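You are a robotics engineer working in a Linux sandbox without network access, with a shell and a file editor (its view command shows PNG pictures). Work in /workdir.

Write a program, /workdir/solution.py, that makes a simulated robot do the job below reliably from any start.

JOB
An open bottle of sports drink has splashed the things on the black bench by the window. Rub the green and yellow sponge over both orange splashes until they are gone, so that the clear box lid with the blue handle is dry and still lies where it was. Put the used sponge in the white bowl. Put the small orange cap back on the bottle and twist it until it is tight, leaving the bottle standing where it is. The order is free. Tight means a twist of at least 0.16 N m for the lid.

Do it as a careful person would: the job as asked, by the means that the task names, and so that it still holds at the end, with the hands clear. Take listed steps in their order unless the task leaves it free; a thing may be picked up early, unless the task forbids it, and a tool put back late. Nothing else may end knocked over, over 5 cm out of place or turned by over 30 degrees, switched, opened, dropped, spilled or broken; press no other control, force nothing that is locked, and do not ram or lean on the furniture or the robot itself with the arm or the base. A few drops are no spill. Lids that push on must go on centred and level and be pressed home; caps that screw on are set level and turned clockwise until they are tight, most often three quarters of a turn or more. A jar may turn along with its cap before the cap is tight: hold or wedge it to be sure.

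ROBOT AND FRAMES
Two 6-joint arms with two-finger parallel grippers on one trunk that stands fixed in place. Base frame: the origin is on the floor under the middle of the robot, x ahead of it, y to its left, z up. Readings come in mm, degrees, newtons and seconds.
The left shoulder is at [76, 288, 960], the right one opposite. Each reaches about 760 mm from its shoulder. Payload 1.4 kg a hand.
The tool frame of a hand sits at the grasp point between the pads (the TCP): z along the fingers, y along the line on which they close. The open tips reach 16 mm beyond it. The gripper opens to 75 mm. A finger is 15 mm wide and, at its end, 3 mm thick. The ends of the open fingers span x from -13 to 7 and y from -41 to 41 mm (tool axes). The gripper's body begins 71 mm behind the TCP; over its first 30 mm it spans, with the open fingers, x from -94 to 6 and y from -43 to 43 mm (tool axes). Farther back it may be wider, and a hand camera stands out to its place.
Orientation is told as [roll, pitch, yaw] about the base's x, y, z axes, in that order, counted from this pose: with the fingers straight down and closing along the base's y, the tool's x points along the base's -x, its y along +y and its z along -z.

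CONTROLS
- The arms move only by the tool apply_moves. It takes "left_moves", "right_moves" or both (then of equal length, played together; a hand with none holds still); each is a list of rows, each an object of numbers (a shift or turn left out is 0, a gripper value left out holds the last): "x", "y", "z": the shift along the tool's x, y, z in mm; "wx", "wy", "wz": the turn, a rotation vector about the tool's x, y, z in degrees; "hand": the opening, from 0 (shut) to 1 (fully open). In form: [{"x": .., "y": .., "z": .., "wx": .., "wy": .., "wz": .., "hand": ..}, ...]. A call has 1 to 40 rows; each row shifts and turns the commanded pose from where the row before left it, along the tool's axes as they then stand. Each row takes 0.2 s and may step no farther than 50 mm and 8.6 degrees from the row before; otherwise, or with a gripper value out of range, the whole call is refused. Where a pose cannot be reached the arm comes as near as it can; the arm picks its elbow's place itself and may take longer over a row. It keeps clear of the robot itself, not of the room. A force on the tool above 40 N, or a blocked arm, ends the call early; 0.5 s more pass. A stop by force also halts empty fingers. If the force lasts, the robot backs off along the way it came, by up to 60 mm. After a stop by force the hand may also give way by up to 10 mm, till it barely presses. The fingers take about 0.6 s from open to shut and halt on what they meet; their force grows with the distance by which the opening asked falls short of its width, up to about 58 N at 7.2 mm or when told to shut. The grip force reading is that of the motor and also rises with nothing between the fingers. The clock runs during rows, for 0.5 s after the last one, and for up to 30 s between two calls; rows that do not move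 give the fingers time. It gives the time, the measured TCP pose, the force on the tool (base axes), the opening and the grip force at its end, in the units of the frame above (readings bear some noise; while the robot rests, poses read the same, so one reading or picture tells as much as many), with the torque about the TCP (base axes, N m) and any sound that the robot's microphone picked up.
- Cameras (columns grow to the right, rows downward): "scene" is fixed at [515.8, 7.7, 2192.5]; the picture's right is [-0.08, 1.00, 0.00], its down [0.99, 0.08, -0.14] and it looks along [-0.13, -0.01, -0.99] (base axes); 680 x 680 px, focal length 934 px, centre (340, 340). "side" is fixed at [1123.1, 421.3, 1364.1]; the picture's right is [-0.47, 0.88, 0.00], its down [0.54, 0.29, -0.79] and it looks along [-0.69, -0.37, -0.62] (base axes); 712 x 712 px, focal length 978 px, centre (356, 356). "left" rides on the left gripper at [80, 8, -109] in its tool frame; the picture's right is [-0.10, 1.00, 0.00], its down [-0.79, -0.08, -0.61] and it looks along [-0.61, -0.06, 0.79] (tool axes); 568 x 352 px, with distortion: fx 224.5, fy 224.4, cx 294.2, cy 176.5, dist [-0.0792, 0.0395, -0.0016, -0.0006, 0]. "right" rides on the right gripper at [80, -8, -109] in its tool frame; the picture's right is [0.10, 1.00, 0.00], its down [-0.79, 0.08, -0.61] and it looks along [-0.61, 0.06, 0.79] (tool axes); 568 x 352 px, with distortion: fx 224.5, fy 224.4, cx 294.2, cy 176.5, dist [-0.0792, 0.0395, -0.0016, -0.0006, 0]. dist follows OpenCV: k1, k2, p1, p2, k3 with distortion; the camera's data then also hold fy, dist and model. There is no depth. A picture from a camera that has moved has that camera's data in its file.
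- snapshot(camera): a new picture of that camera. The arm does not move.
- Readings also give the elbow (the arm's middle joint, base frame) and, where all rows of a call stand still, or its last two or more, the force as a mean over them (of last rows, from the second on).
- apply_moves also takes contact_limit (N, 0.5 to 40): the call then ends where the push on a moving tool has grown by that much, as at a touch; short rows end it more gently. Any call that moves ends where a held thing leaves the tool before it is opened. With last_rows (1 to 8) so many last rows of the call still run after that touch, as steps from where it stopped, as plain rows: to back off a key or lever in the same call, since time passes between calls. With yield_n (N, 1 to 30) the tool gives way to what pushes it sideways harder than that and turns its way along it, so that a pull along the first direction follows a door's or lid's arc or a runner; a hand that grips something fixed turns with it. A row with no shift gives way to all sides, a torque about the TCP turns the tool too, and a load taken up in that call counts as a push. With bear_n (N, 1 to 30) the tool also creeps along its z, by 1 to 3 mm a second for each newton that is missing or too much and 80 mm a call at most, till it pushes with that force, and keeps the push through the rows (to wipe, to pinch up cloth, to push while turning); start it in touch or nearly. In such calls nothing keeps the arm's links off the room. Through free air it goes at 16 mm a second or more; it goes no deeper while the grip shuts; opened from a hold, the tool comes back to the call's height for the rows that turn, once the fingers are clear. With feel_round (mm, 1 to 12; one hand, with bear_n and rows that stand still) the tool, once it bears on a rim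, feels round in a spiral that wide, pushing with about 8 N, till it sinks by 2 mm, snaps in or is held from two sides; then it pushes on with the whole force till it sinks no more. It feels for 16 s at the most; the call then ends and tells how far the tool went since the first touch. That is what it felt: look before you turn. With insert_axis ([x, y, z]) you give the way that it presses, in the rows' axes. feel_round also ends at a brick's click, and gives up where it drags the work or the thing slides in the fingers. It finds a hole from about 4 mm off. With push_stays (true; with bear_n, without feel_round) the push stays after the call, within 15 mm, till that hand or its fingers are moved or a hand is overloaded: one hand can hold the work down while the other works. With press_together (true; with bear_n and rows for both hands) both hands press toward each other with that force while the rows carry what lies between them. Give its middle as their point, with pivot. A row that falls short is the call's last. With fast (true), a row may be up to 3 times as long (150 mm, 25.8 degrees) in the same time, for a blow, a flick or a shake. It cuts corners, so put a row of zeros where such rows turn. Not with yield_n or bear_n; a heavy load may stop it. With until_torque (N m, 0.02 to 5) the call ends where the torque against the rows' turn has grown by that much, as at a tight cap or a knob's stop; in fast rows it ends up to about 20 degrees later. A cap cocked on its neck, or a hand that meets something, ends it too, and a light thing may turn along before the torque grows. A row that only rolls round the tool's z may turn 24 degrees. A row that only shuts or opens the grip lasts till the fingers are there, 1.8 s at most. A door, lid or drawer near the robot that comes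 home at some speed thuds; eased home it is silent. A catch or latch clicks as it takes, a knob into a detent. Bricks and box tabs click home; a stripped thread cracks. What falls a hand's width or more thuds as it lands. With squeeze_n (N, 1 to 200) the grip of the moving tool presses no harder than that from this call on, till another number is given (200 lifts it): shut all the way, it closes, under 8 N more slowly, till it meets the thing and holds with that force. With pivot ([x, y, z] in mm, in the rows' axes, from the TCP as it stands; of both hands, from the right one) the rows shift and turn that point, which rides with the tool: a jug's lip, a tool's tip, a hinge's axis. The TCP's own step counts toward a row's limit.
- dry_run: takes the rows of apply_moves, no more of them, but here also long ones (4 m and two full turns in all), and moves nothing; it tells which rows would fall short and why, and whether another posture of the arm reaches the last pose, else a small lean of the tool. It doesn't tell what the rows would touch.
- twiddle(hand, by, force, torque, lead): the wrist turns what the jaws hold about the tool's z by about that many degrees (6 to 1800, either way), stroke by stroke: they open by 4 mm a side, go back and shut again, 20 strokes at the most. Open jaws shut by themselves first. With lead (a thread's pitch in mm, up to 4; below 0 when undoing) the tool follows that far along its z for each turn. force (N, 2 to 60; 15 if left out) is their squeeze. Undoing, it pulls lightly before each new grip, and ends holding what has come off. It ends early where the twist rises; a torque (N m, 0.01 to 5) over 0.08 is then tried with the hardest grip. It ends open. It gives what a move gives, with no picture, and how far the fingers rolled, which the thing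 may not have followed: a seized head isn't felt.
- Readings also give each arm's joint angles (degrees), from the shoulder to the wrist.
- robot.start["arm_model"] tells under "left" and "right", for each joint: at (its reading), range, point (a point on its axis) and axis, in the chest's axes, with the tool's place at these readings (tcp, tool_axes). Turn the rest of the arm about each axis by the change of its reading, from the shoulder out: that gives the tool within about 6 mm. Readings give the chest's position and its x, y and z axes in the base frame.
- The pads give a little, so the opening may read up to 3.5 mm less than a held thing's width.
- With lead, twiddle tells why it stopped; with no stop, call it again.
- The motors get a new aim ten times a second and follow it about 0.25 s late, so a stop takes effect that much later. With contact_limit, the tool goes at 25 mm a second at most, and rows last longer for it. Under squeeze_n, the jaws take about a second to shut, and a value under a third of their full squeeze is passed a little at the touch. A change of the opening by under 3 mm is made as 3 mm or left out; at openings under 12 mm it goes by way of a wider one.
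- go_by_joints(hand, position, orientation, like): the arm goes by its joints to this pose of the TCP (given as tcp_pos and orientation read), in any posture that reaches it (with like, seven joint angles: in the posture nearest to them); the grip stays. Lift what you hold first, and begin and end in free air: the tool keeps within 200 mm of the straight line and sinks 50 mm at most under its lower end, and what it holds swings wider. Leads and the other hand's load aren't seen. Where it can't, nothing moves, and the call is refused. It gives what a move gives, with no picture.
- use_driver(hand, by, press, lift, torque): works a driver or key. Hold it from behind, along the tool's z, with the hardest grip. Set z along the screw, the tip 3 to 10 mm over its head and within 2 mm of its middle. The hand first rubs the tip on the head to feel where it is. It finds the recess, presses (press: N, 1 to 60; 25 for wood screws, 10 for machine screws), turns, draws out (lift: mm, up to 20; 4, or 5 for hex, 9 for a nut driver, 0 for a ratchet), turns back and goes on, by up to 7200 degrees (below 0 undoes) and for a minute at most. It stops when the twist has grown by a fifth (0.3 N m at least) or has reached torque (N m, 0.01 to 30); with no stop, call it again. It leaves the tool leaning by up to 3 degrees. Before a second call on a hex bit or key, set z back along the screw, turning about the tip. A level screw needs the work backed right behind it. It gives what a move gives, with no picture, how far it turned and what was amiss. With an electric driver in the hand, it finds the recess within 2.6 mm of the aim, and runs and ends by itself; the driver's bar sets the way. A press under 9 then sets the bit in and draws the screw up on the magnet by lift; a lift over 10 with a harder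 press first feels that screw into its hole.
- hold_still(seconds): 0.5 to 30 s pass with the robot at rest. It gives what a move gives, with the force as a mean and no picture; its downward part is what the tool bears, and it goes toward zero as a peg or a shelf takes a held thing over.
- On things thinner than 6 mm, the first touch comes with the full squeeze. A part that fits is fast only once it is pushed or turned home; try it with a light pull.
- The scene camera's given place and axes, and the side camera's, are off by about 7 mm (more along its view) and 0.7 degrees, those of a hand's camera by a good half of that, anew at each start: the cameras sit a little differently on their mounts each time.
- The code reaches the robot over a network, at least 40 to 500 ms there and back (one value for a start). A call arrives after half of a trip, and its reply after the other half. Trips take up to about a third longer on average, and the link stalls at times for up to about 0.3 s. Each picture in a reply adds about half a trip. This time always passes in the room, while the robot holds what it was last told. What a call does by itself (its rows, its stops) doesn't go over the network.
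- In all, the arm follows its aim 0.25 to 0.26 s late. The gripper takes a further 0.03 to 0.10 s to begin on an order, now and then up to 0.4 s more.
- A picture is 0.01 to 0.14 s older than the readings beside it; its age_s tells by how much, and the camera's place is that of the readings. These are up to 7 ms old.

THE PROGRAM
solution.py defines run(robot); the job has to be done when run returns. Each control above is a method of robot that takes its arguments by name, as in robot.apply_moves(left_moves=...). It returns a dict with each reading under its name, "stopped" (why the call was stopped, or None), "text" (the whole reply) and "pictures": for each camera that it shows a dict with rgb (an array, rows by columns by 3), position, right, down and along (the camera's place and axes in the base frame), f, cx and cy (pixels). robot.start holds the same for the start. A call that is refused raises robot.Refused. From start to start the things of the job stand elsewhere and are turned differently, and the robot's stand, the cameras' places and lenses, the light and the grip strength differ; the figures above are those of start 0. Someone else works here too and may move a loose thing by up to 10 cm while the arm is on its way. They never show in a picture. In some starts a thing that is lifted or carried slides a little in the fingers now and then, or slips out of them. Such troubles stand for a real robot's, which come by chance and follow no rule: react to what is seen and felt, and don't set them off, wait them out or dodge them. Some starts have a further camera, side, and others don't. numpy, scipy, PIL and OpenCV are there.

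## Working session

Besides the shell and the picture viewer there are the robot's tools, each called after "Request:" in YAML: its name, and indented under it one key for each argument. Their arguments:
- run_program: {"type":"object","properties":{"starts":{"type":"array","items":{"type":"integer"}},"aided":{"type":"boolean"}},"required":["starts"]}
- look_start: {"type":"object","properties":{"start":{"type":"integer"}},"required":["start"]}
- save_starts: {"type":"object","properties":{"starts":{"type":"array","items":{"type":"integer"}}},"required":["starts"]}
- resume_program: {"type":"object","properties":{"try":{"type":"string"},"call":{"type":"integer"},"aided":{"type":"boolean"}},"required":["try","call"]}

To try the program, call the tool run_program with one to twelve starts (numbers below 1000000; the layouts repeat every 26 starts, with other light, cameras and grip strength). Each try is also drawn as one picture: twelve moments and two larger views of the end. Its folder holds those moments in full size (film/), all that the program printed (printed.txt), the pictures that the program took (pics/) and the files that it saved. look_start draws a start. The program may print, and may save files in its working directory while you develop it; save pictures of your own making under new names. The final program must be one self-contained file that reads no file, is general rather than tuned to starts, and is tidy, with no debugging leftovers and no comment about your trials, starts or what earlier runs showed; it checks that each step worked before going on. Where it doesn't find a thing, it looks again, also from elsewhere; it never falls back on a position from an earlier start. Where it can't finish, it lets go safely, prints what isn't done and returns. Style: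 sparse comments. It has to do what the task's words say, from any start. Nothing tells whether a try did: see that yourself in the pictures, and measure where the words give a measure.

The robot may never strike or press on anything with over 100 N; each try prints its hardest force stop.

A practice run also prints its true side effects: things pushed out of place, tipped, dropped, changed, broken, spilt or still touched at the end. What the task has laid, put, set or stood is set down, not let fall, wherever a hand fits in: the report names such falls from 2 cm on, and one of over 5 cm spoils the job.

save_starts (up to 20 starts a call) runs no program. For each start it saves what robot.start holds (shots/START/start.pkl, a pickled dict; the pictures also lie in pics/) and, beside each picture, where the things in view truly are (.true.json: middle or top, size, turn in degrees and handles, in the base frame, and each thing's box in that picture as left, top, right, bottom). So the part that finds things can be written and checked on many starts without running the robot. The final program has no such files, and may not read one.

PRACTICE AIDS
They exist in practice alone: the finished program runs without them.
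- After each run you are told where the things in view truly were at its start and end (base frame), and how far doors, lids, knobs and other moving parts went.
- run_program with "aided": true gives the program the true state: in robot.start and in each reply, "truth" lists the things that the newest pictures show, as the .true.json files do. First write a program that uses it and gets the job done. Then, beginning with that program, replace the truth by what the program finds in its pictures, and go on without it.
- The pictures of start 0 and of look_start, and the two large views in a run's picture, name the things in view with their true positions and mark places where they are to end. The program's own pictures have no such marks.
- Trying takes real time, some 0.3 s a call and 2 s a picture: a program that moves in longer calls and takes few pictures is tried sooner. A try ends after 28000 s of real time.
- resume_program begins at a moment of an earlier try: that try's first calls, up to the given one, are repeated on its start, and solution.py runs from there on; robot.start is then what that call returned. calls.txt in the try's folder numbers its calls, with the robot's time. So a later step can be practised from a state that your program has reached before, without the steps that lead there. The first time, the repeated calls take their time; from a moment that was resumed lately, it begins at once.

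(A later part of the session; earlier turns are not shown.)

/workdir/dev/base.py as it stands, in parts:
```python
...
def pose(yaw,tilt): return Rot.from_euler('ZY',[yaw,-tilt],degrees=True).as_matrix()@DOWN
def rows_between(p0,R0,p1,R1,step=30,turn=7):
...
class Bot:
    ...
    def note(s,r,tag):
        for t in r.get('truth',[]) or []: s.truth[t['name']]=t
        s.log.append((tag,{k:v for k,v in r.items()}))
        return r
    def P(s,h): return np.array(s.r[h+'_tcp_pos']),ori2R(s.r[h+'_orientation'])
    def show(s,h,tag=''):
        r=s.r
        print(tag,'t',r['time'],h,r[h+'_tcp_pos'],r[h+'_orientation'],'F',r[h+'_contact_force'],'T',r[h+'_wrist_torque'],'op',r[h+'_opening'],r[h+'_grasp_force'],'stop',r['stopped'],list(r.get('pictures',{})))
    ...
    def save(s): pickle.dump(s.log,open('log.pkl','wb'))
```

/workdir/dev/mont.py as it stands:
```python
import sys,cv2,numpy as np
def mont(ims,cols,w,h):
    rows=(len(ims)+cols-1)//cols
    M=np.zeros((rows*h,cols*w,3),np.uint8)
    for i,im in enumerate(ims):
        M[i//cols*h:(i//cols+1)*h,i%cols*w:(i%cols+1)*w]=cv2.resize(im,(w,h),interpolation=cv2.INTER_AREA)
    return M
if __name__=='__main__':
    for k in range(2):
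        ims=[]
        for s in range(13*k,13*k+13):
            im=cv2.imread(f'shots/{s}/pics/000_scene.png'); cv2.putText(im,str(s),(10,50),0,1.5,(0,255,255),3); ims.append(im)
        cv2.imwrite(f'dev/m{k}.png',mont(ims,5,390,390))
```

View /workdir/dev/m0.png

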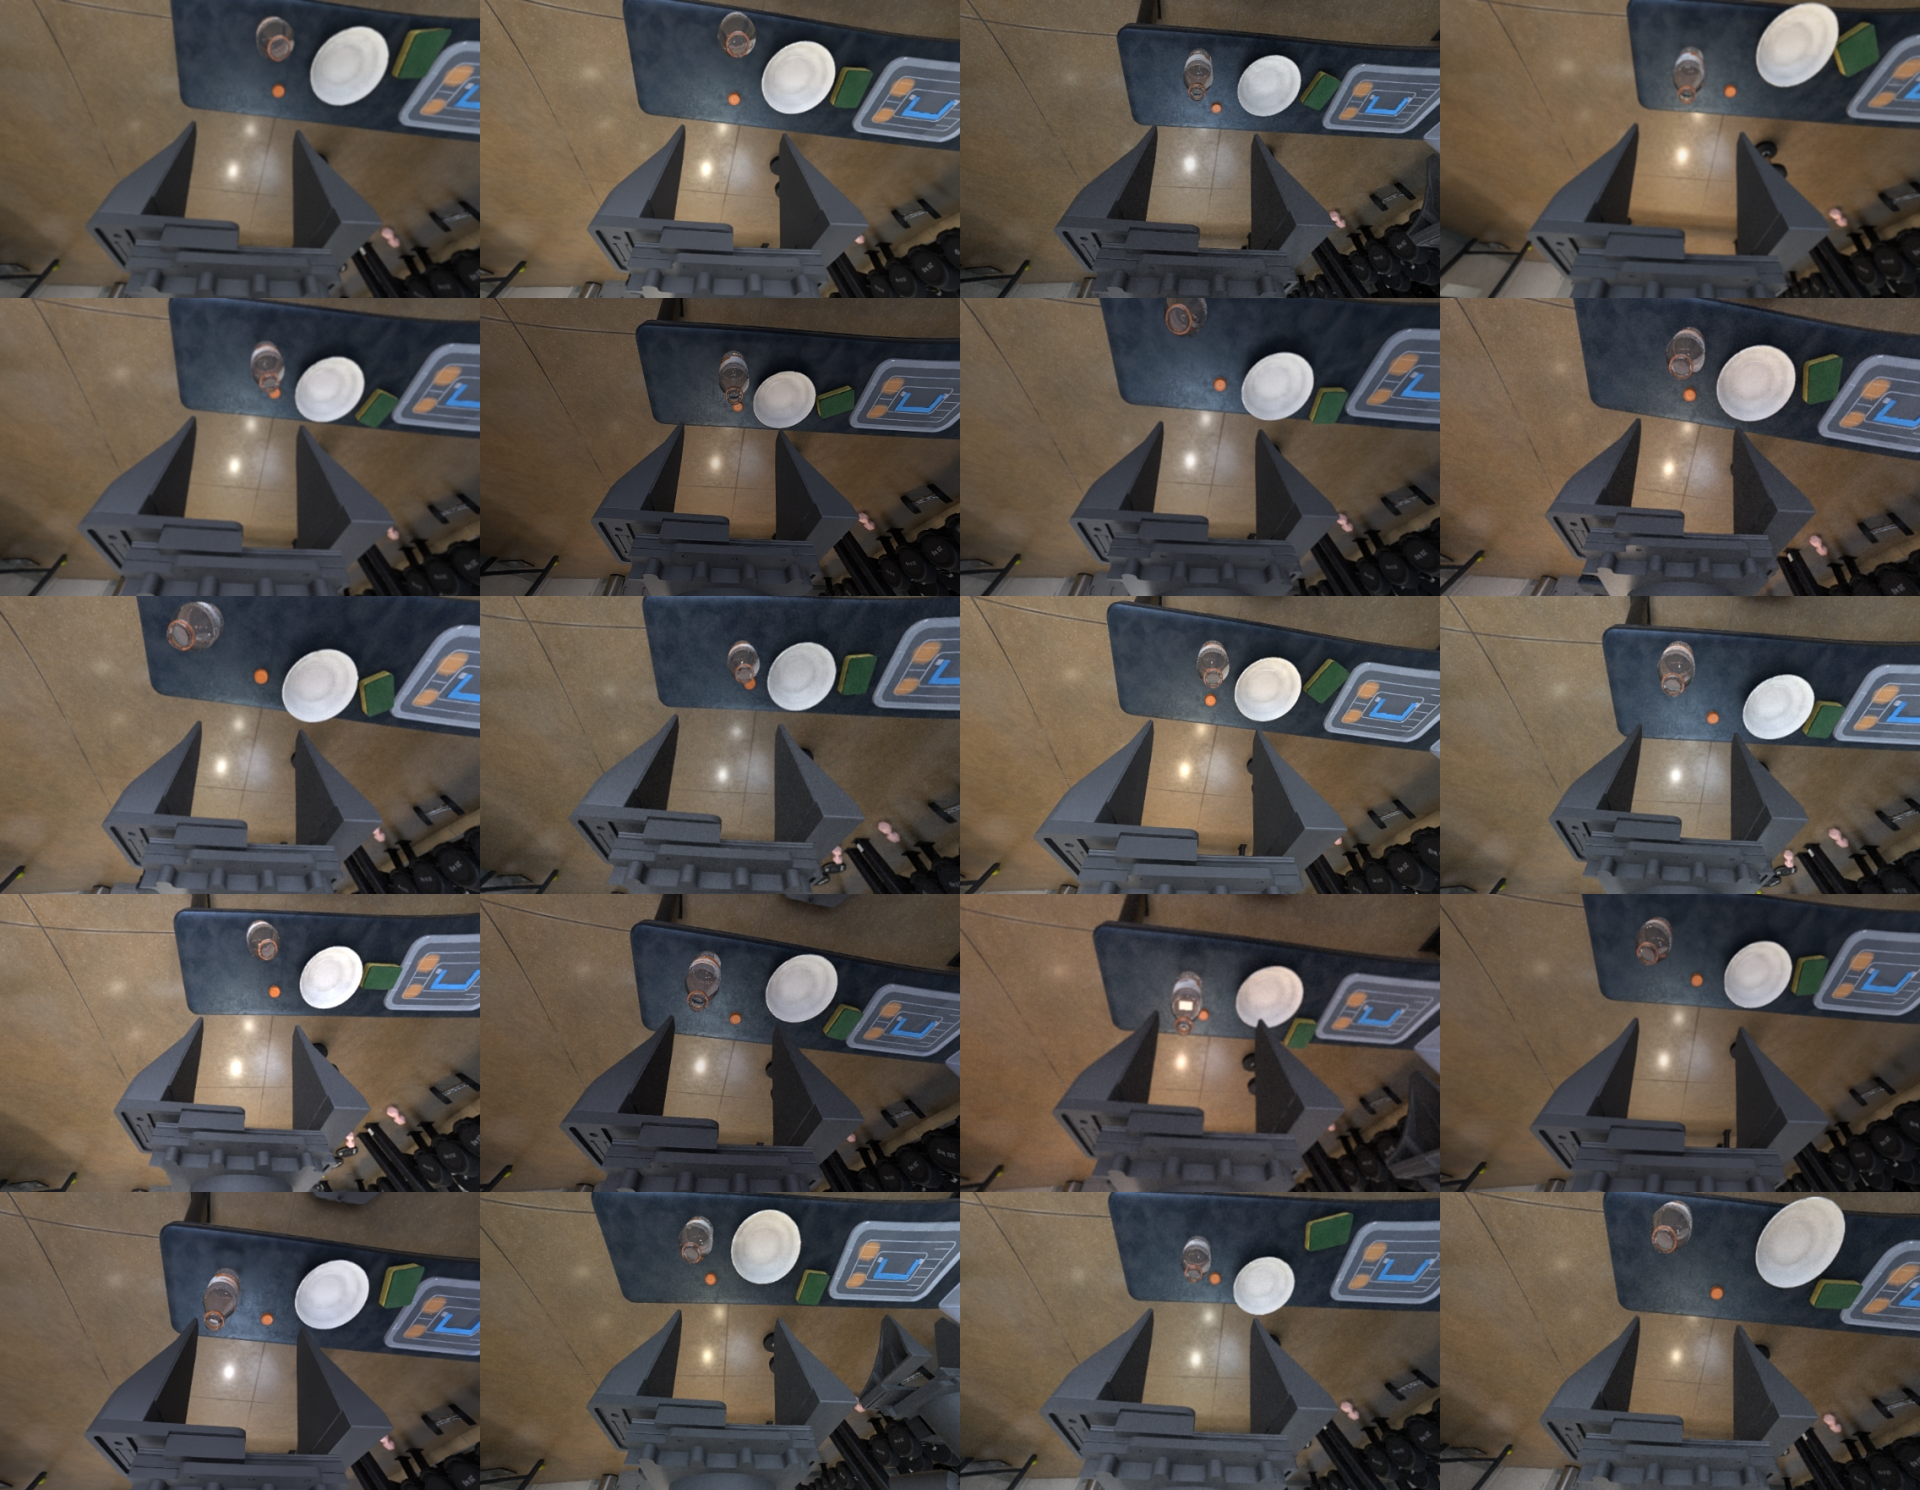

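```bash
cd /workdir; cat > dev/e2.py <<'E'
def run(robot):
    b=Bot(robot)
    rng=np.random.default_rng(1)
    cmd={h:b.P(h) for h in('left','right')}
    def go(h,p,R,tag='',hand=None):
        rows=rows_between(*cmd[h],np.array(p,float),R)
        if hand is not None: rows[0]['hand']=hand; rows+= [{}]*3
        cmd[h]=(np.array(p,float),R)
        b.r=b.note(robot.apply_moves(**{h+'_moves':rows}),('go',h,cmd[h])); b.show(h,f'{np.round(p)}')
    def snap(h): b.snap(h,('snap',h))
    go('left',[330,330,850],pose(0,0))
    go('right',[430,-250,830],pose(0,25))
    for o in (1,.7,.45,.2,0):
        go('right',[430,-250,830],pose(0,25),hand=o); snap('right')
    go('right',[430,-250,830],pose(0,25),hand=1)
    for p,y,t in [([400,-150,800],0,0),([400,-150,800],60,0),([400,-150,800],100,0),([400,-150,800],-50,0),([400,-150,800],0,-20),([400,-150,800],0,20),
                  ([420,-250,700],0,0),([420,-250,700],50,15),([420,-250,700],-50,0),([380,-60,700],30,0),([480,0,700],0,0),([480,30,560],10,15),([450,50,560],60,15),([450,0,750],0,0),([330,-330,850],0,0)]:
        go('right',p,pose(y,t)); snap('right')
    go('left',[430,250,830],pose(0,25))
    for o in (1,.7,.45,.2,0):
        go('left',[430,250,830],pose(0,25),hand=o); snap('left')
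    go('left',[430,250,830],pose(0,25),hand=1)
    for p,y,t in [([400,150,800],0,0),([400,150,800],-60,0),([400,150,800],50,0),([400,150,800],0,-20),([420,220,600],0,0),([420,220,600],-60,15),([420,220,600],50,15),([450,100,550],0,20),([450,100,550],-50,30),([330,330,850],0,0)]:
        go('left',p,pose(y,t)); snap('left')
    b.snap('scene',('snap','scene'))
    b.save()
E
cat dev/base.py dev/e2.py > solution.py
```

```text
(no output)
```

Request:
run_program:
  starts: [24,19,16,7]
  aided: true

```text
start 24: the program ran to its end; ended at 89 s after 76 calls; force stops 0; side effects: none; picture: runs/004_start24/film.png
truly, at the start (base frame, mm): sponge middle [474.0, 90.0, 456.0]; plastic bowl middle [420.0, -60.0, 463.0], turned 90.0 degrees; orange sports drink bottle middle [384.0, -312.0, 546.0], turned 50.0 degrees; lid middle [480.0, -200.0, 447.0], turned 90.0 degrees; bench box carry handle middle [433.0, 330.0, 458.0], turned to -0.0 degrees (shut 0.0, open 92.0); box lid middle [420.0, 330.0, 447.0], turned 90.0 degrees
truly, at the end (base frame, mm): sponge middle [474.0, 90.0, 456.0]; plastic bowl middle [420.0, -60.0, 463.0], turned 90.0 degrees; orange sports drink bottle middle [384.0, -312.0, 546.0], turned 50.0 degrees; bench box carry handle middle [433.0, 330.0, 458.0], turned to -0.0 degrees (shut 0.0, open 92.0); box lid middle [420.0, 330.0, 447.0], turned 90.0 degrees; bench box right latch middle [247.0, 650.0, 559.0], turned to 148.0 degrees (shut 0.0, open 150.0)
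truly, parts that move: bench box carry handle turns from 0 (shut) to 92 (open) degrees: -0 at the start, -0 to -0 on the way, -0 at the end; bench box right latch turns from 0 (shut) to 150 (open) degrees: 148 at the start, 148 to 148 on the way, 148 at the end
-13.5, 740.8] [-0.3, 1.1, 5.4] F [1.4, 1.3, -2.1] T [-0.01, -0.05, 0.02] op 74.6 0.0 stop None []
[ 330 -330  850] t 50.6 right [344.7, -352.7, 848.6] [-0.5, 0.1, 4.7] F [6.6, 1.3, -0.1] T [-0.06, -0.06, -0.09] op 74.6 0.1 stop None []
[430 250 830] t 52.3 left [431.8, 249.9, 834.4] [-0.4, -25.3, 0.0] F [2.6, 0.6, 0.1] T [-0.04, 0.13, -0.06] op 75.0 0.0 stop None []
[430 250 830] t 53.7 left [431.9, 250.1, 834.1] [-0.5, -25.4, 0.1] F [0.4, 1.1, 0.1] T [-0.04, 0.04, -0.01] op 75.0 0.0 stop None []
[430 250 830] t 55.3 left [431.8, 249.7, 833.9] [-0.3, -25.4, 0.0] F [-1.3, 0.5, 1.7] T [-0.04, -0.01, 0.02] op 53.0 0.1 stop None []
[430 250 830] t 57.0 left [431.9, 249.9, 834.0] [-0.3, -25.3, 0.0] F [-0.5, 0.0, 1.3] T [-0.02, 0.05, -0.02] op 34.0 0.1 stop None []
[430 250 830] t 58.9 left [431.8, 250.2, 833.9] [-0.4, -25.3, 0.1] F [-0.3, 0.1, 1.0] T [0.01, 0.0, 0.01] op 15.0 0.1 stop None []
[430 250 830] t 60.5 left [431.8, 250.3, 833.9] [-0.1, -25.3, 0.0] F [-0.9, 0.4, 2.2] T [0.03, 0.04, 0.0] op 0.0 40.1 stop None []
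[430 250 830] t 62.4 left [431.7, 250.3, 833.8] [-0.2, -25.3, 0.0] F [0.3, 1.0, 1.6] T [-0.02, -0.02, -0.02] op 75.0 0.1 stop None []
[400 150 800] t 63.7 left [399.1, 151.7, 803.3] [0.2, -0.6, -0.3] F [-4.0, 2.1, -0.1] T [0.0, -0.09, -0.04] op 75.0 0.0 stop None []
[400 150 800] t 66.2 left [398.7, 152.3, 795.9] [-0.2, 0.8, -59.6] F [0.2, 0.0, -0.8] T [0.02, 0.0, 0.01] op 75.0 0.1 stop None []
[400 150 800] t 70.2 left [397.8, 151.1, 796.2] [0.9, 0.2, 49.4] F [6.8, -2.5, -3.2] T [0.0, 0.04, -0.05] op 75.0 0.1 stop None []
[400 150 800] t 72.4 left [402.5, 151.6, 802.2] [0.0, 19.3, 0.2] F [-7.3, 3.3, -0.2] T [0.02, -0.06, 0.05] op 75.0 0.0 stop None []
[420 220 600] t 74.7 left [424.1, 216.5, 606.4] [-0.4, -0.4, -0.2] F [0.6, -1.0, 1.9] T [-0.04, 0.12, 0.05] op 75.0 0.1 stop None []
[420 220 600] t 77.2 left [416.1, 221.4, 595.6] [-0.5, -14.1, -59.6] F [0.4, -0.8, -4.2] T [0.07, 0.03, 0.09] op 75.0 0.1 stop None []
[420 220 600] t 81.0 left [416.8, 219.1, 597.7] [0.1, -14.7, 49.4] F [0.1, -0.3, -1.5] T [-0.08, 0.02, -0.04] op 75.0 0.2 stop None []
[450 100 550] t 83.4 left [453.9, 99.2, 553.6] [-0.2, -20.6, 0.3] F [1.4, -1.1, -0.7] T [0.06, 0.05, 0.07] op 75.0 0.0 stop None []
[450 100 550] t 85.6 left [444.5, 101.4, 543.5] [-0.4, -29.0, -49.9] F [-1.1, -0.4, -2.5] T [-0.03, -0.09, 0.1] op 75.0 0.1 stop None []
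[330 330 850] t 89.1 left [329.3, 328.2, 846.0] [-0.6, 0.8, -0.5] F [0.7, -0.1, -2.9] T [-0.04, -0.08, -0.04] op 75.0 0.0 stop None []

start 19: the program ran to its end; ended at 92 s after 76 calls; force stops 0; side effects: none; picture: runs/004_start19/film.png
truly, at the start (base frame, mm): sponge middle [492.0, 99.0, 456.0]; plastic bowl middle [394.0, -59.0, 463.0], turned -91.0 degrees; orange sports drink bottle middle [373.0, -312.0, 546.0], turned 81.0 degrees; lid middle [530.0, -200.0, 447.0], turned 90.0 degrees
truly, at the end (base frame, mm): sponge middle [492.0, 99.0, 456.0]; plastic bowl middle [394.0, -59.0, 463.0], turned -91.0 degrees; orange sports drink bottle middle [373.0, -312.0, 546.0], turned 81.0 degrees; bench box carry handle middle [483.0, 330.0, 458.0], turned to -0.0 degrees (shut 0.0, open 92.0); box lid middle [470.0, 330.0, 447.0], turned 90.0 degrees; bench box right latch middle [297.0, 650.0, 559.0], turned to 148.0 degrees (shut 0.0, open 150.0)
truly, parts that move: bench box carry handle turns from 0 (shut) to 92 (open) degrees: -0 at the start, -0 to -0 on the way, -0 at the end; bench box right latch turns from 0 (shut) to 150 (open) degrees: 148 at the start, 148 to 148 on the way, 148 at the end
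] [-0.4, 1.1, 4.9] F [-5.0, -3.2, -0.3] T [0.09, 0.02, 0.05] op 75.0 0.1 stop None []
[ 330 -330  850] t 52.4 right [342.4, -352.0, 847.9] [-0.5, 0.1, 4.3] F [3.5, -0.1, -0.7] T [-0.07, -0.07, -0.06] op 75.0 0.1 stop None []
[430 250 830] t 54.1 left [432.8, 250.4, 834.5] [-0.3, -25.3, 0.0] F [0.2, 0.5, 2.2] T [0.03, 0.09, -0.04] op 75.0 0.1 stop None []
[430 250 830] t 55.5 left [432.1, 250.1, 833.8] [-0.3, -25.2, -0.1] F [-0.4, 0.1, 2.2] T [0.01, 0.03, -0.03] op 75.0 0.1 stop None []
[430 250 830] t 57.3 left [432.4, 250.1, 833.0] [-0.3, -25.4, -0.1] F [0.6, 0.2, 1.1] T [-0.02, 0.06, -0.01] op 53.0 0.1 stop None []
[430 250 830] t 59.0 left [431.8, 249.9, 832.7] [-0.2, -25.3, -0.1] F [-1.2, 0.3, 0.8] T [-0.01, -0.01, 0.01] op 34.0 0.1 stop None []
[430 250 830] t 60.8 left [432.6, 249.9, 832.4] [-0.3, -25.5, -0.1] F [0.9, 0.1, 1.0] T [-0.02, 0.05, -0.04] op 15.0 0.1 stop None []
[430 250 830] t 62.5 left [431.3, 250.0, 832.2] [-0.1, -25.2, -0.2] F [-1.0, 0.4, 0.3] T [-0.04, -0.02, 0.0] op 0.0 44.9 stop None []
[430 250 830] t 64.5 left [431.2, 250.5, 831.9] [-0.2, -25.2, -0.1] F [-1.9, -0.1, 0.5] T [0.05, -0.08, -0.03] op 75.0 0.0 stop None []
[400 150 800] t 65.9 left [399.0, 151.3, 801.7] [0.0, -0.5, -0.2] F [-6.4, 2.6, 0.7] T [-0.01, -0.07, -0.04] op 75.0 0.1 stop None []
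[400 150 800] t 68.5 left [399.0, 151.8, 796.8] [-0.4, 0.6, -59.4] F [4.8, -1.9, -0.3] T [0.0, 0.04, 0.06] op 75.0 0.1 stop None []
[400 150 800] t 72.4 left [397.8, 150.0, 796.1] [0.6, 0.2, 49.2] F [4.2, -1.2, -0.7] T [0.05, 0.03, -0.05] op 75.0 0.0 stop None []
[400 150 800] t 74.8 left [402.3, 151.6, 802.1] [0.3, 19.2, 0.5] F [-1.5, 0.4, -0.1] T [0.0, -0.04, 0.04] op 75.0 0.1 stop None []
[420 220 600] t 77.2 left [424.1, 215.8, 603.3] [-0.4, -0.2, 0.1] F [-1.4, 0.8, 2.5] T [-0.05, 0.07, 0.01] op 75.0 0.0 stop None []
[420 220 600] t 79.8 left [415.3, 220.9, 595.1] [-0.5, -14.2, -59.6] F [2.0, -1.1, -3.4] T [0.08, 0.06, 0.02] op 75.0 0.1 stop None []
[420 220 600] t 83.8 left [417.1, 219.4, 597.9] [0.3, -14.7, 49.5] F [-1.4, 1.0, 1.1] T [-0.07, -0.03, -0.05] op 75.0 0.0 stop None []
[450 100 550] t 86.1 left [452.6, 100.1, 553.6] [-0.1, -20.4, 0.3] F [-4.0, 2.0, 3.6] T [0.04, -0.07, 0.05] op 75.0 0.0 stop None []
[450 100 550] t 88.5 left [444.1, 101.2, 543.4] [-0.3, -29.0, -49.9] F [-0.4, 0.4, -0.9] T [-0.04, -0.06, 0.03] op 75.0 0.2 stop None []
[330 330 850] t 92.0 left [327.6, 327.7, 844.8] [-0.4, 0.6, -0.7] F [1.2, -1.0, -2.0] T [-0.07, -0.08, -0.03] op 75.0 0.0 stop None []

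start 16: the program ran to its end; ended at 103 s after 76 calls; force stops 0; side effects: none; picture: runs/004_start16/film.png
truly, at the start (base frame, mm): sponge middle [395.0, 55.0, 456.0]; plastic bowl middle [435.0, -116.0, 463.0], turned 12.0 degrees; orange sports drink bottle middle [437.0, -364.0, 546.0], turned -129.0 degrees; lid middle [530.0, -250.0, 447.0], turned 90.0 degrees
truly, at the end (base frame, mm): sponge middle [395.0, 55.0, 456.0]; plastic bowl middle [435.0, -116.0, 463.0], turned 12.0 degrees; orange sports drink bottle middle [437.0, -364.0, 546.0], turned -129.0 degrees; bench box right latch middle [297.0, 600.0, 559.0], turned to 148.0 degrees (shut 0.0, open 150.0); bench box carry handle middle [483.0, 280.0, 458.0], turned to -0.0 degrees (shut 0.0, open 92.0); box lid middle [470.0, 280.0, 447.0], turned 90.0 degrees
truly, parts that move: bench box carry handle turns from 0 (shut) to 92 (open) degrees: -0 at the start, -0 to -0 on the way, -0 at the end; bench box right latch turns from 0 (shut) to 150 (open) degrees: 148 at the start, 148 to 148 on the way, 148 at the end; bench box left latch turns from 0 (shut) to 150 (open) degrees: 148 at the start, 148 to 148 on the way, 148 at the end
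2.6, 743.3] [-0.4, 0.7, 5.1] F [-2.0, -0.5, -1.2] T [0.03, 0.0, 0.02] op 74.9 0.1 stop None []
[ 330 -330  850] t 58.5 right [343.5, -351.3, 848.4] [-0.2, 0.2, 4.4] F [4.7, 0.8, -2.6] T [-0.03, -0.08, -0.07] op 74.9 0.0 stop None []
[430 250 830] t 60.5 left [432.3, 248.7, 832.6] [-0.4, -25.6, -0.3] F [-4.1, 1.9, 1.5] T [-0.04, 0.09, -0.09] op 74.9 0.0 stop None []
[430 250 830] t 62.0 left [432.2, 248.7, 832.6] [-0.4, -25.6, -0.3] F [-0.5, 0.8, 1.5] T [-0.04, 0.04, -0.01] op 74.9 0.1 stop None []
[430 250 830] t 64.0 left [432.2, 248.7, 832.6] [-0.1, -25.6, -0.2] F [-0.6, 1.2, 0.3] T [0.01, -0.02, -0.03] op 53.0 0.1 stop None []
[430 250 830] t 66.0 left [432.1, 248.7, 832.5] [-0.2, -25.6, 0.0] F [-0.8, 1.6, 1.5] T [-0.01, 0.05, 0.0] op 34.1 0.1 stop None []
[430 250 830] t 68.0 left [432.1, 248.9, 832.4] [-0.3, -25.6, 0.0] F [-0.1, 0.6, 1.5] T [0.03, 0.01, -0.04] op 14.9 0.0 stop None []
[430 250 830] t 70.0 left [432.0, 249.0, 832.3] [-0.3, -25.6, 0.1] F [-0.2, 0.7, 1.5] T [0.0, 0.03, -0.02] op 0.0 38.3 stop None []
[430 250 830] t 72.3 left [432.0, 249.0, 832.3] [-0.3, -25.6, 0.1] F [-0.7, 0.4, 0.9] T [0.01, 0.03, 0.0] op 74.9 0.2 stop None []
[400 150 800] t 73.8 left [400.0, 151.9, 801.6] [0.1, -0.4, -0.2] F [-7.4, 3.4, 0.7] T [0.02, -0.08, -0.04] op 74.9 0.0 stop None []
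[400 150 800] t 76.7 left [399.4, 152.3, 796.1] [-0.3, 0.5, -59.6] F [5.9, -3.3, -2.0] T [0.01, 0.03, 0.09] op 74.9 0.0 stop None []
[400 150 800] t 80.9 left [398.6, 150.6, 796.5] [0.6, 0.4, 49.4] F [5.1, -1.8, -1.0] T [0.02, 0.05, -0.04] op 74.9 0.1 stop None []
[400 150 800] t 83.5 left [401.3, 151.2, 802.8] [0.0, 19.2, 0.3] F [-9.9, 4.6, 0.9] T [0.02, -0.09, 0.04] op 74.9 0.0 stop None []
[420 220 600] t 86.1 left [424.6, 216.2, 603.7] [-0.4, -0.9, 0.2] F [0.3, -1.1, 2.3] T [-0.01, 0.04, 0.04] op 74.9 0.2 stop None []
[420 220 600] t 88.9 left [415.1, 221.3, 594.7] [-0.3, -14.3, -59.9] F [2.5, -0.7, -3.6] T [0.04, 0.05, 0.11] op 74.9 0.0 stop None []
[420 220 600] t 93.2 left [418.0, 218.7, 598.2] [0.1, -14.7, 49.6] F [0.0, 0.8, -1.1] T [-0.11, 0.02, -0.08] op 74.9 0.1 stop None []
[450 100 550] t 95.7 left [450.7, 100.9, 553.7] [0.0, -20.3, 0.5] F [-5.2, 3.7, 6.0] T [-0.07, 0.01, 0.09] op 74.9 0.0 stop None []
[450 100 550] t 98.3 left [445.3, 100.8, 544.7] [-0.3, -29.1, -49.3] F [3.6, -1.7, -4.7] T [0.04, 0.08, 0.14] op 74.9 0.0 stop None []
[330 330 850] t 102.2 left [327.5, 328.3, 847.3] [-0.6, 1.0, -0.5] F [-4.6, -1.0, -1.4] T [-0.09, -0.06, -0.05] op 74.9 0.0 stop None []

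start 7: the program ran to its end; ended at 95 s after 76 calls; force stops 0; side effects: none; picture: runs/004_start7/film.png
truly, at the start (base frame, mm): sponge middle [384.0, 141.0, 456.0]; plastic bowl middle [420.0, -10.0, 463.0], turned 90.0 degrees; orange sports drink bottle middle [365.0, -169.0, 546.0], turned -76.0 degrees; lid middle [480.0, -150.0, 447.0], turned 90.0 degrees
truly, at the end (base frame, mm): sponge middle [384.0, 141.0, 456.0]; plastic bowl middle [420.0, -10.0, 463.0], turned 90.0 degrees; orange sports drink bottle middle [365.0, -169.0, 546.0], turned -76.0 degrees; bench box carry handle middle [433.0, 380.0, 458.0], turned to -0.0 degrees (shut 0.0, open 92.0); box lid middle [420.0, 380.0, 447.0], turned 90.0 degrees
truly, parts that move: bench box carry handle turns from 0 (shut) to 92 (open) degrees: -0 at the start, -0 to -0 on the way, -0 at the end
28.6, -12.9, 739.8] [-0.2, 1.0, 4.9] F [-2.0, -2.2, -2.0] T [0.06, -0.01, 0.09] op 74.8 0.1 stop None []
[ 330 -330  850] t 54.2 right [343.5, -350.1, 847.5] [-0.5, 0.1, 4.3] F [4.9, -0.3, -0.9] T [-0.1, -0.03, -0.04] op 74.8 0.0 stop None []
[430 250 830] t 56.0 left [431.3, 250.6, 834.6] [0.0, -25.2, -0.2] F [3.0, 0.6, 1.2] T [-0.03, 0.08, -0.08] op 75.1 0.1 stop None []
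[430 250 830] t 57.5 left [431.1, 250.7, 834.2] [0.0, -25.2, -0.2] F [0.2, 1.2, 1.5] T [0.01, 0.06, -0.05] op 75.1 0.1 stop None []
[430 250 830] t 59.3 left [430.7, 250.6, 833.3] [0.0, -25.2, -0.2] F [0.6, 0.2, 2.3] T [0.0, 0.02, -0.06] op 53.0 0.1 stop None []
[430 250 830] t 61.1 left [431.1, 250.6, 833.1] [0.0, -25.4, -0.2] F [0.4, -0.3, 1.3] T [-0.01, 0.03, 0.0] op 34.0 0.3 stop None []
[430 250 830] t 62.9 left [429.9, 250.6, 832.9] [0.0, -25.0, -0.2] F [-0.7, -0.4, 0.9] T [-0.01, 0.03, 0.0] op 15.0 0.0 stop None []
[430 250 830] t 64.5 left [429.9, 250.5, 832.9] [0.0, -25.1, -0.2] F [0.7, 1.1, 0.7] T [0.02, 0.02, -0.05] op 0.0 39.0 stop None []
[430 250 830] t 66.5 left [429.9, 250.4, 832.8] [0.0, -25.1, -0.2] F [-0.2, 0.2, 0.7] T [-0.01, 0.01, -0.02] op 74.8 0.1 stop None []
[400 150 800] t 67.9 left [402.0, 151.7, 802.9] [0.2, -0.4, -0.2] F [-6.1, 3.6, 0.9] T [0.0, -0.11, -0.08] op 74.8 0.0 stop None []
[400 150 800] t 70.5 left [399.4, 151.7, 796.8] [-0.4, 0.7, -59.5] F [0.5, -0.6, -1.1] T [0.03, -0.09, 0.06] op 74.8 0.1 stop None []
[400 150 800] t 74.6 left [398.2, 149.7, 796.7] [0.7, 0.3, 49.4] F [3.5, -1.9, -1.6] T [0.01, 0.0, -0.08] op 74.8 0.1 stop None []
[400 150 800] t 77.0 left [401.7, 151.8, 802.6] [0.2, 19.5, 0.5] F [-7.6, 4.1, 1.5] T [0.02, -0.13, 0.06] op 74.8 0.1 stop None []
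[420 220 600] t 79.4 left [423.9, 216.6, 603.6] [-0.4, -0.6, -0.1] F [0.0, -0.2, 2.5] T [-0.03, 0.08, 0.01] op 74.8 0.1 stop None []
[420 220 600] t 82.0 left [414.8, 221.5, 595.0] [-0.5, -14.0, -59.5] F [2.4, -0.7, -4.2] T [0.02, 0.06, 0.11] op 74.8 0.0 stop None []
[420 220 600] t 86.1 left [416.7, 219.0, 598.0] [0.2, -14.6, 49.4] F [-2.1, 1.2, 1.6] T [-0.11, 0.0, -0.09] op 74.8 0.1 stop None []
[450 100 550] t 88.5 left [452.3, 100.7, 553.5] [0.1, -20.2, 0.3] F [-1.2, 1.6, 3.9] T [0.08, 0.04, 0.07] op 74.8 0.0 stop None []
[450 100 550] t 90.9 left [444.2, 100.4, 544.0] [-0.2, -28.9, -49.8] F [1.0, -2.2, -2.6] T [0.08, 0.03, 0.02] op 74.8 0.1 stop None []
[330 330 850] t 94.5 left [327.2, 328.1, 844.6] [-0.3, 0.9, -0.6] F [-2.2, -0.3, -3.1] T [-0.05, -0.1, -0.08] op 74.8 0.1 stop None []
```

```bash
cd /workdir; sed -n 8,26p runs/004_start24/printed.txt | cut -c1-120; python3 - <<'E'
import pickle,sys,cv2,numpy as np
sys.path.insert(0,'dev')
from mont import mont
L=pickle.load(open('runs/004_start24/log.pkl','rb'))
for tag,r in L:
    if tag[0]=='go':
        ks=[k for k in r if not any(k.startswith(x) for x in('left_','right_','chest','stopped','text','time','truth','pictures')) and 'allow' not in k]
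        if ks: print(r['time'],{k:r[k] for k in ks})
ims=[r['pictures'][tag[1]]['rgb'][...,::-1] for tag,r in L if tag[0]=='snap' and tag[1]!='scene']
cv2.imwrite('dev/m0.png',mont(ims[5:20]+ims[25:],5,400,248))
ims2=[cv2.resize(i[110:290,190:400],None,fx=3,fy=3,interpolation=cv2.INTER_CUBIC) for i in ims[:5]+[ims[20]]]
cv2.imwrite('dev/m1.png',mont(ims2,3,630,540))
E
```

```text
[ 430 -250  830] t 13.7 right [430.1, -250.9, 829.1] [0.1, -24.3, 0.1] F [2.6, 0.9, -1.1] T [0.0, 0.04, 0.0] op 74.6 0.0
[ 400 -150  800] t 15.1 right [400.2, -153.0, 803.1] [-0.3, -0.4, 0.1] F [-5.4, -2.8, 0.3] T [-0.05, -0.03, 0.06] op 74.
[ 400 -150  800] t 17.5 right [400.8, -151.9, 796.9] [0.1, 0.5, 59.4] F [5.4, 3.1, -1.4] T [-0.04, 0.01, -0.06] op 74.6 
[ 400 -150  800] t 19.4 right [399.4, -152.6, 796.6] [0.4, 0.2, 99.4] F [2.7, 1.0, 0.0] T [-0.04, 0.0, -0.05] op 74.6 0.
[ 400 -150  800] t 24.4 right [398.8, -148.6, 796.7] [-0.8, 0.2, -49.5] F [3.6, 1.3, -2.4] T [0.03, -0.01, 0.09] op 74.6
[ 400 -150  800] t 26.7 right [401.1, -152.3, 803.3] [-0.2, 19.5, -0.6] F [-11.0, -3.7, 1.4] T [0.0, -0.05, -0.08] op 74
[ 400 -150  800] t 28.6 right [400.1, -150.7, 797.4] [0.0, -19.3, 0.0] F [4.2, 1.0, -1.5] T [0.05, 0.12, 0.09] op 74.6 0
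[ 420 -250  700] t 30.3 right [420.4, -251.1, 704.7] [-0.2, -0.7, -0.4] F [-5.7, 0.0, 2.5] T [-0.03, -0.04, -0.11] op 74
[ 420 -250  700] t 32.5 right [417.1, -252.3, 696.0] [0.4, -14.0, 49.3] F [4.4, 2.3, -3.7] T [-0.04, -0.03, -0.09] op 74
[ 420 -250  700] t 36.2 right [420.3, -247.0, 702.1] [0.2, 0.1, -49.2] F [-4.3, -0.6, 2.3] T [0.05, -0.07, 0.05] op 74.6
[380 -60 700] t 39.2 right [381.0, -59.1, 703.6] [0.3, -0.4, 29.5] F [-6.2, -5.5, 2.5] T [0.0, -0.07, -0.1] op 74.6 0.0 
[480   0 700] t 40.9 right [459.5, -9.9, 699.9] [-0.2, 0.9, 5.5] F [0.4, 0.0, 0.7] T [-0.03, 0.05, 0.01] op 74.6 0.1 sto
[480  30 560] t 42.6 right [459.1, 17.5, 558.1] [0.5, -14.3, 14.2] F [-8.1, -7.4, 5.0] T [0.15, 0.01, 0.02] op 74.6 0.2 
[450  50 560] t 44.8 right [427.5, 32.1, 553.1] [0.0, -14.4, 64.1] F [3.8, 2.1, -3.3] T [0.0, 0.0, -0.05] op 74.6 0.1 st
[450   0 750] t 47.3 right [426.2, -13.5, 740.8] [-0.3, 1.1, 5.4] F [1.4, 1.3, -2.1] T [-0.01, -0.05, 0.02] op 74.6 0.0 
[ 330 -330  850] t 50.6 right [344.7, -352.7, 848.6] [-0.5, 0.1, 4.7] F [6.6, 1.3, -0.1] T [-0.06, -0.06, -0.09] op 74.6
[430 250 830] t 52.3 left [431.8, 249.9, 834.4] [-0.4, -25.3, 0.0] F [2.6, 0.6, 0.1] T [-0.04, 0.13, -0.06] op 75.0 0.0 
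[430 250 830] t 53.7 left [431.9, 250.1, 834.1] [-0.5, -25.4, 0.1] F [0.4, 1.1, 0.1] T [-0.04, 0.04, -0.01] op 75.0 0.0 
[430 250 830] t 55.3 left [431.8, 249.7, 833.9] [-0.3, -25.4, 0.0] F [-1.3, 0.5, 1.7] T [-0.04, -0.01, 0.02] op 53.0 0.1
40.9 {'right hand out of reach, approached as far as the arm can': "row 5 (row 5: the arm can't take that pose from this posture; short by 20.0 mm and 5.0 degrees)"}
```

View /workdir/dev/m0.png

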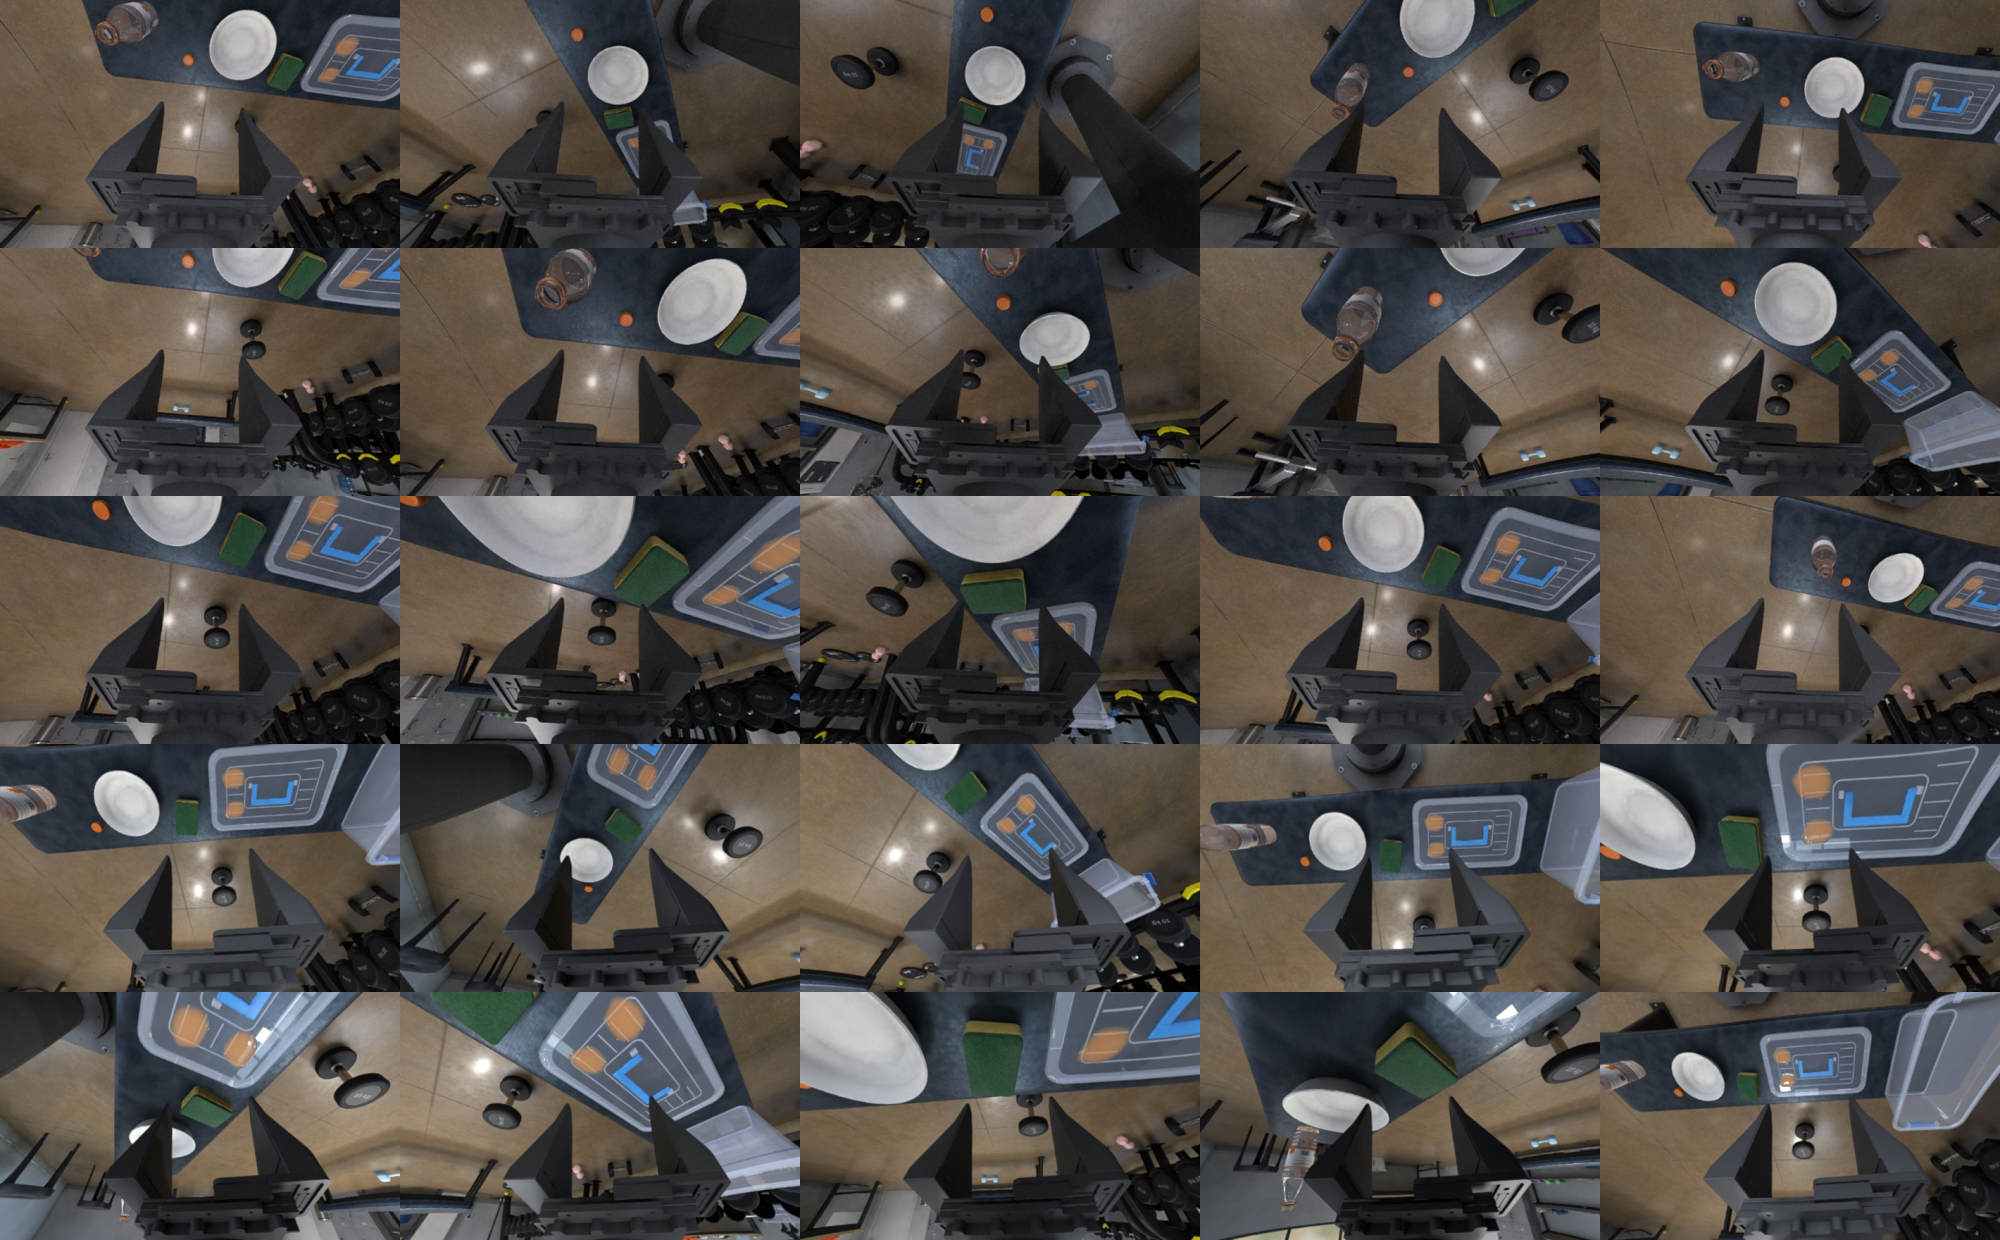

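View /workdir/dev/m1.png

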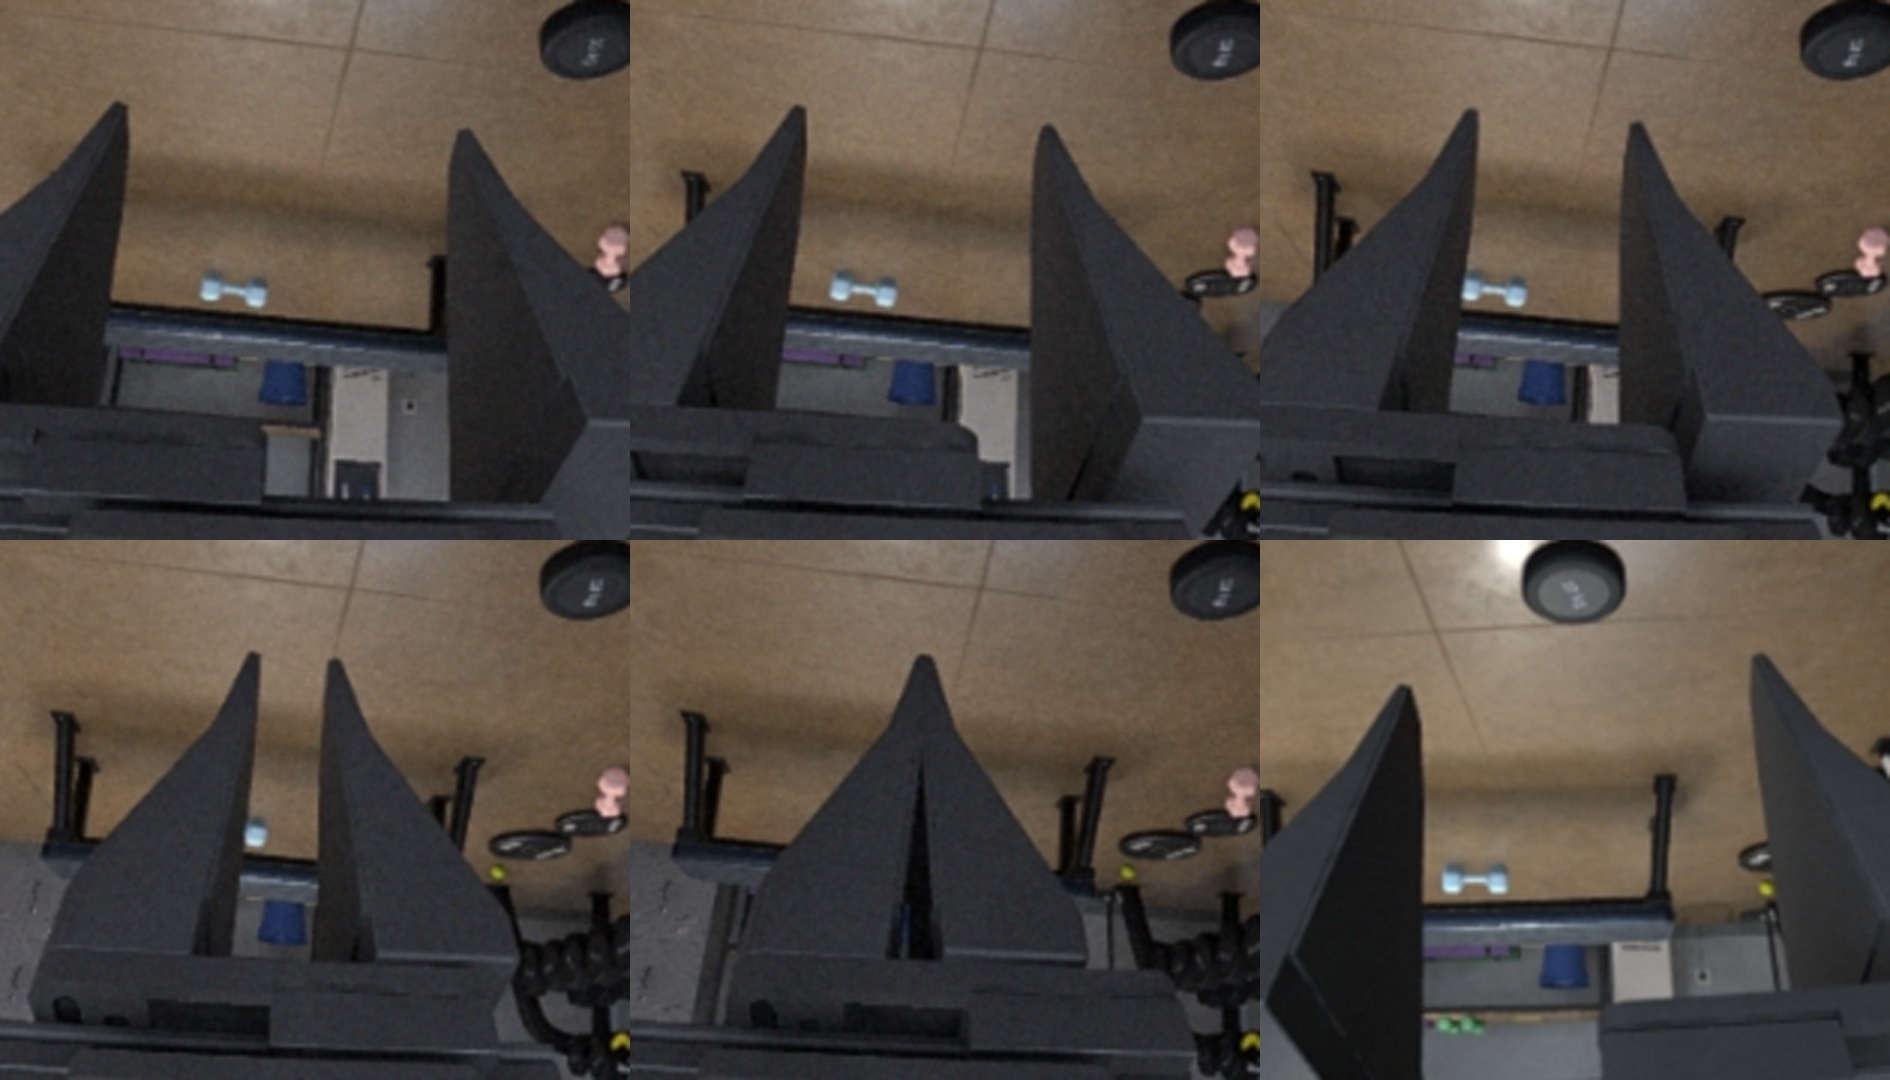

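```bash
cd /workdir; cat > dev/vis.py <<'E'
import numpy as np, cv2
from scipy.spatial.transform import Rotation as Rot
from scipy.ndimage import map_coordinates, gaussian_filter1d
from scipy.optimize import least_squares
class View:
    def __init__(s,pic):
        s.rgb=np.asarray(pic['rgb'],np.float32); s.h,s.w=s.rgb.shape[:2]
        s.p=np.array(pic['position'],float)
        u,_,vt=np.linalg.svd(np.array([pic['right'],pic['down'],pic['along']],float).T); s.R=u@vt
        s.K=np.array([[pic['f'],0,pic['cx']],[0,pic.get('fy',pic['f']),pic['cy']],[0,0,1.]])
        s.D=np.array(pic.get('dist',np.zeros(5)),float)
    def pix(s,C):
        z=np.maximum(C[...,2],1e-3); x=C[...,0]/z; y=C[...,1]/z; r=np.minimum(x*x+y*y,9)
        k1,k2,p1,p2,k3=s.D; g=1+r*(k1+r*(k2+r*k3))
        return np.stack([s.K[0,0]*(x*g+2*p1*x*y+p2*(r+2*x*x))+s.K[0,2]-.5,s.K[1,1]*(y*g+p1*(r+2*y*y)+2*p2*x*y)+s.K[1,2]-.5],-1)
    def proj(s,P): return s.pix((np.asarray(P,float)-s.p)@s.R)
    def rays(s,uv):
        n=cv2.undistortPointsIter(np.asarray(uv,float).reshape(-1,1,2)+.5,s.K,s.D,None,None,(3,30,1e-6)).reshape(-1,2) if hasattr(cv2,'undistortPointsIter') else cv2.undistortPoints(np.asarray(uv,float).reshape(-1,1,2)+.5,s.K,s.D,criteria=(3,30,1e-6)).reshape(-1,2)
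        return np.c_[n,np.ones(len(n))]@s.R.T
    def onplane(s,uv,z):
        d=s.rays(uv); return s.p+d*((z-s.p[2])/d[:,2])[:,None]
    def plan(s,z,x0,x1,y0,y1,res=1.):
        X,Y=np.meshgrid(np.arange(x0,x1,res),np.arange(y0,y1,res),indexing='ij')
        uv=s.proj(np.stack([X,Y,np.full_like(X,z,dtype=float)],-1)).astype(np.float32)
        return cv2.remap(s.rgb,uv[...,0],uv[...,1],cv2.INTER_CUBIC)
E
python3 - <<'E'
import sys,pickle,json; sys.path.insert(0,'/workdir/dev')
from vis import *
print(cv2.__version__)
from mont import mont
ims=[]
for s,c in((4,'scene'),(20,'scene'),(1,'side')):
    d=pickle.load(open(f'/workdir/shots/{s}/start.pkl','rb'))
    v=View(d['pictures'][c]); im=v.plan(453,300,640,-420,520,.5)
    im=np.clip(im,0,255).astype(np.uint8)[...,::-1].copy()
    for y in range(-400,520,50): cv2.putText(im,str(y),((y+420)*2,12),0,.4,(0,255,255),1); cv2.line(im,((y+420)*2,0),((y+420)*2,20),(0,255,255))
    for x in range(300,640,50): cv2.putText(im,str(x),(0,(x-300)*2),0,.4,(0,255,255),1); cv2.line(im,(0,(x-300)*2),(40,(x-300)*2),(0,255,255))
    ims.append(im)
cv2.imwrite('/workdir/dev/m0.png',np.vstack(ims[:2]))
E
```

```text
4.12.0
```

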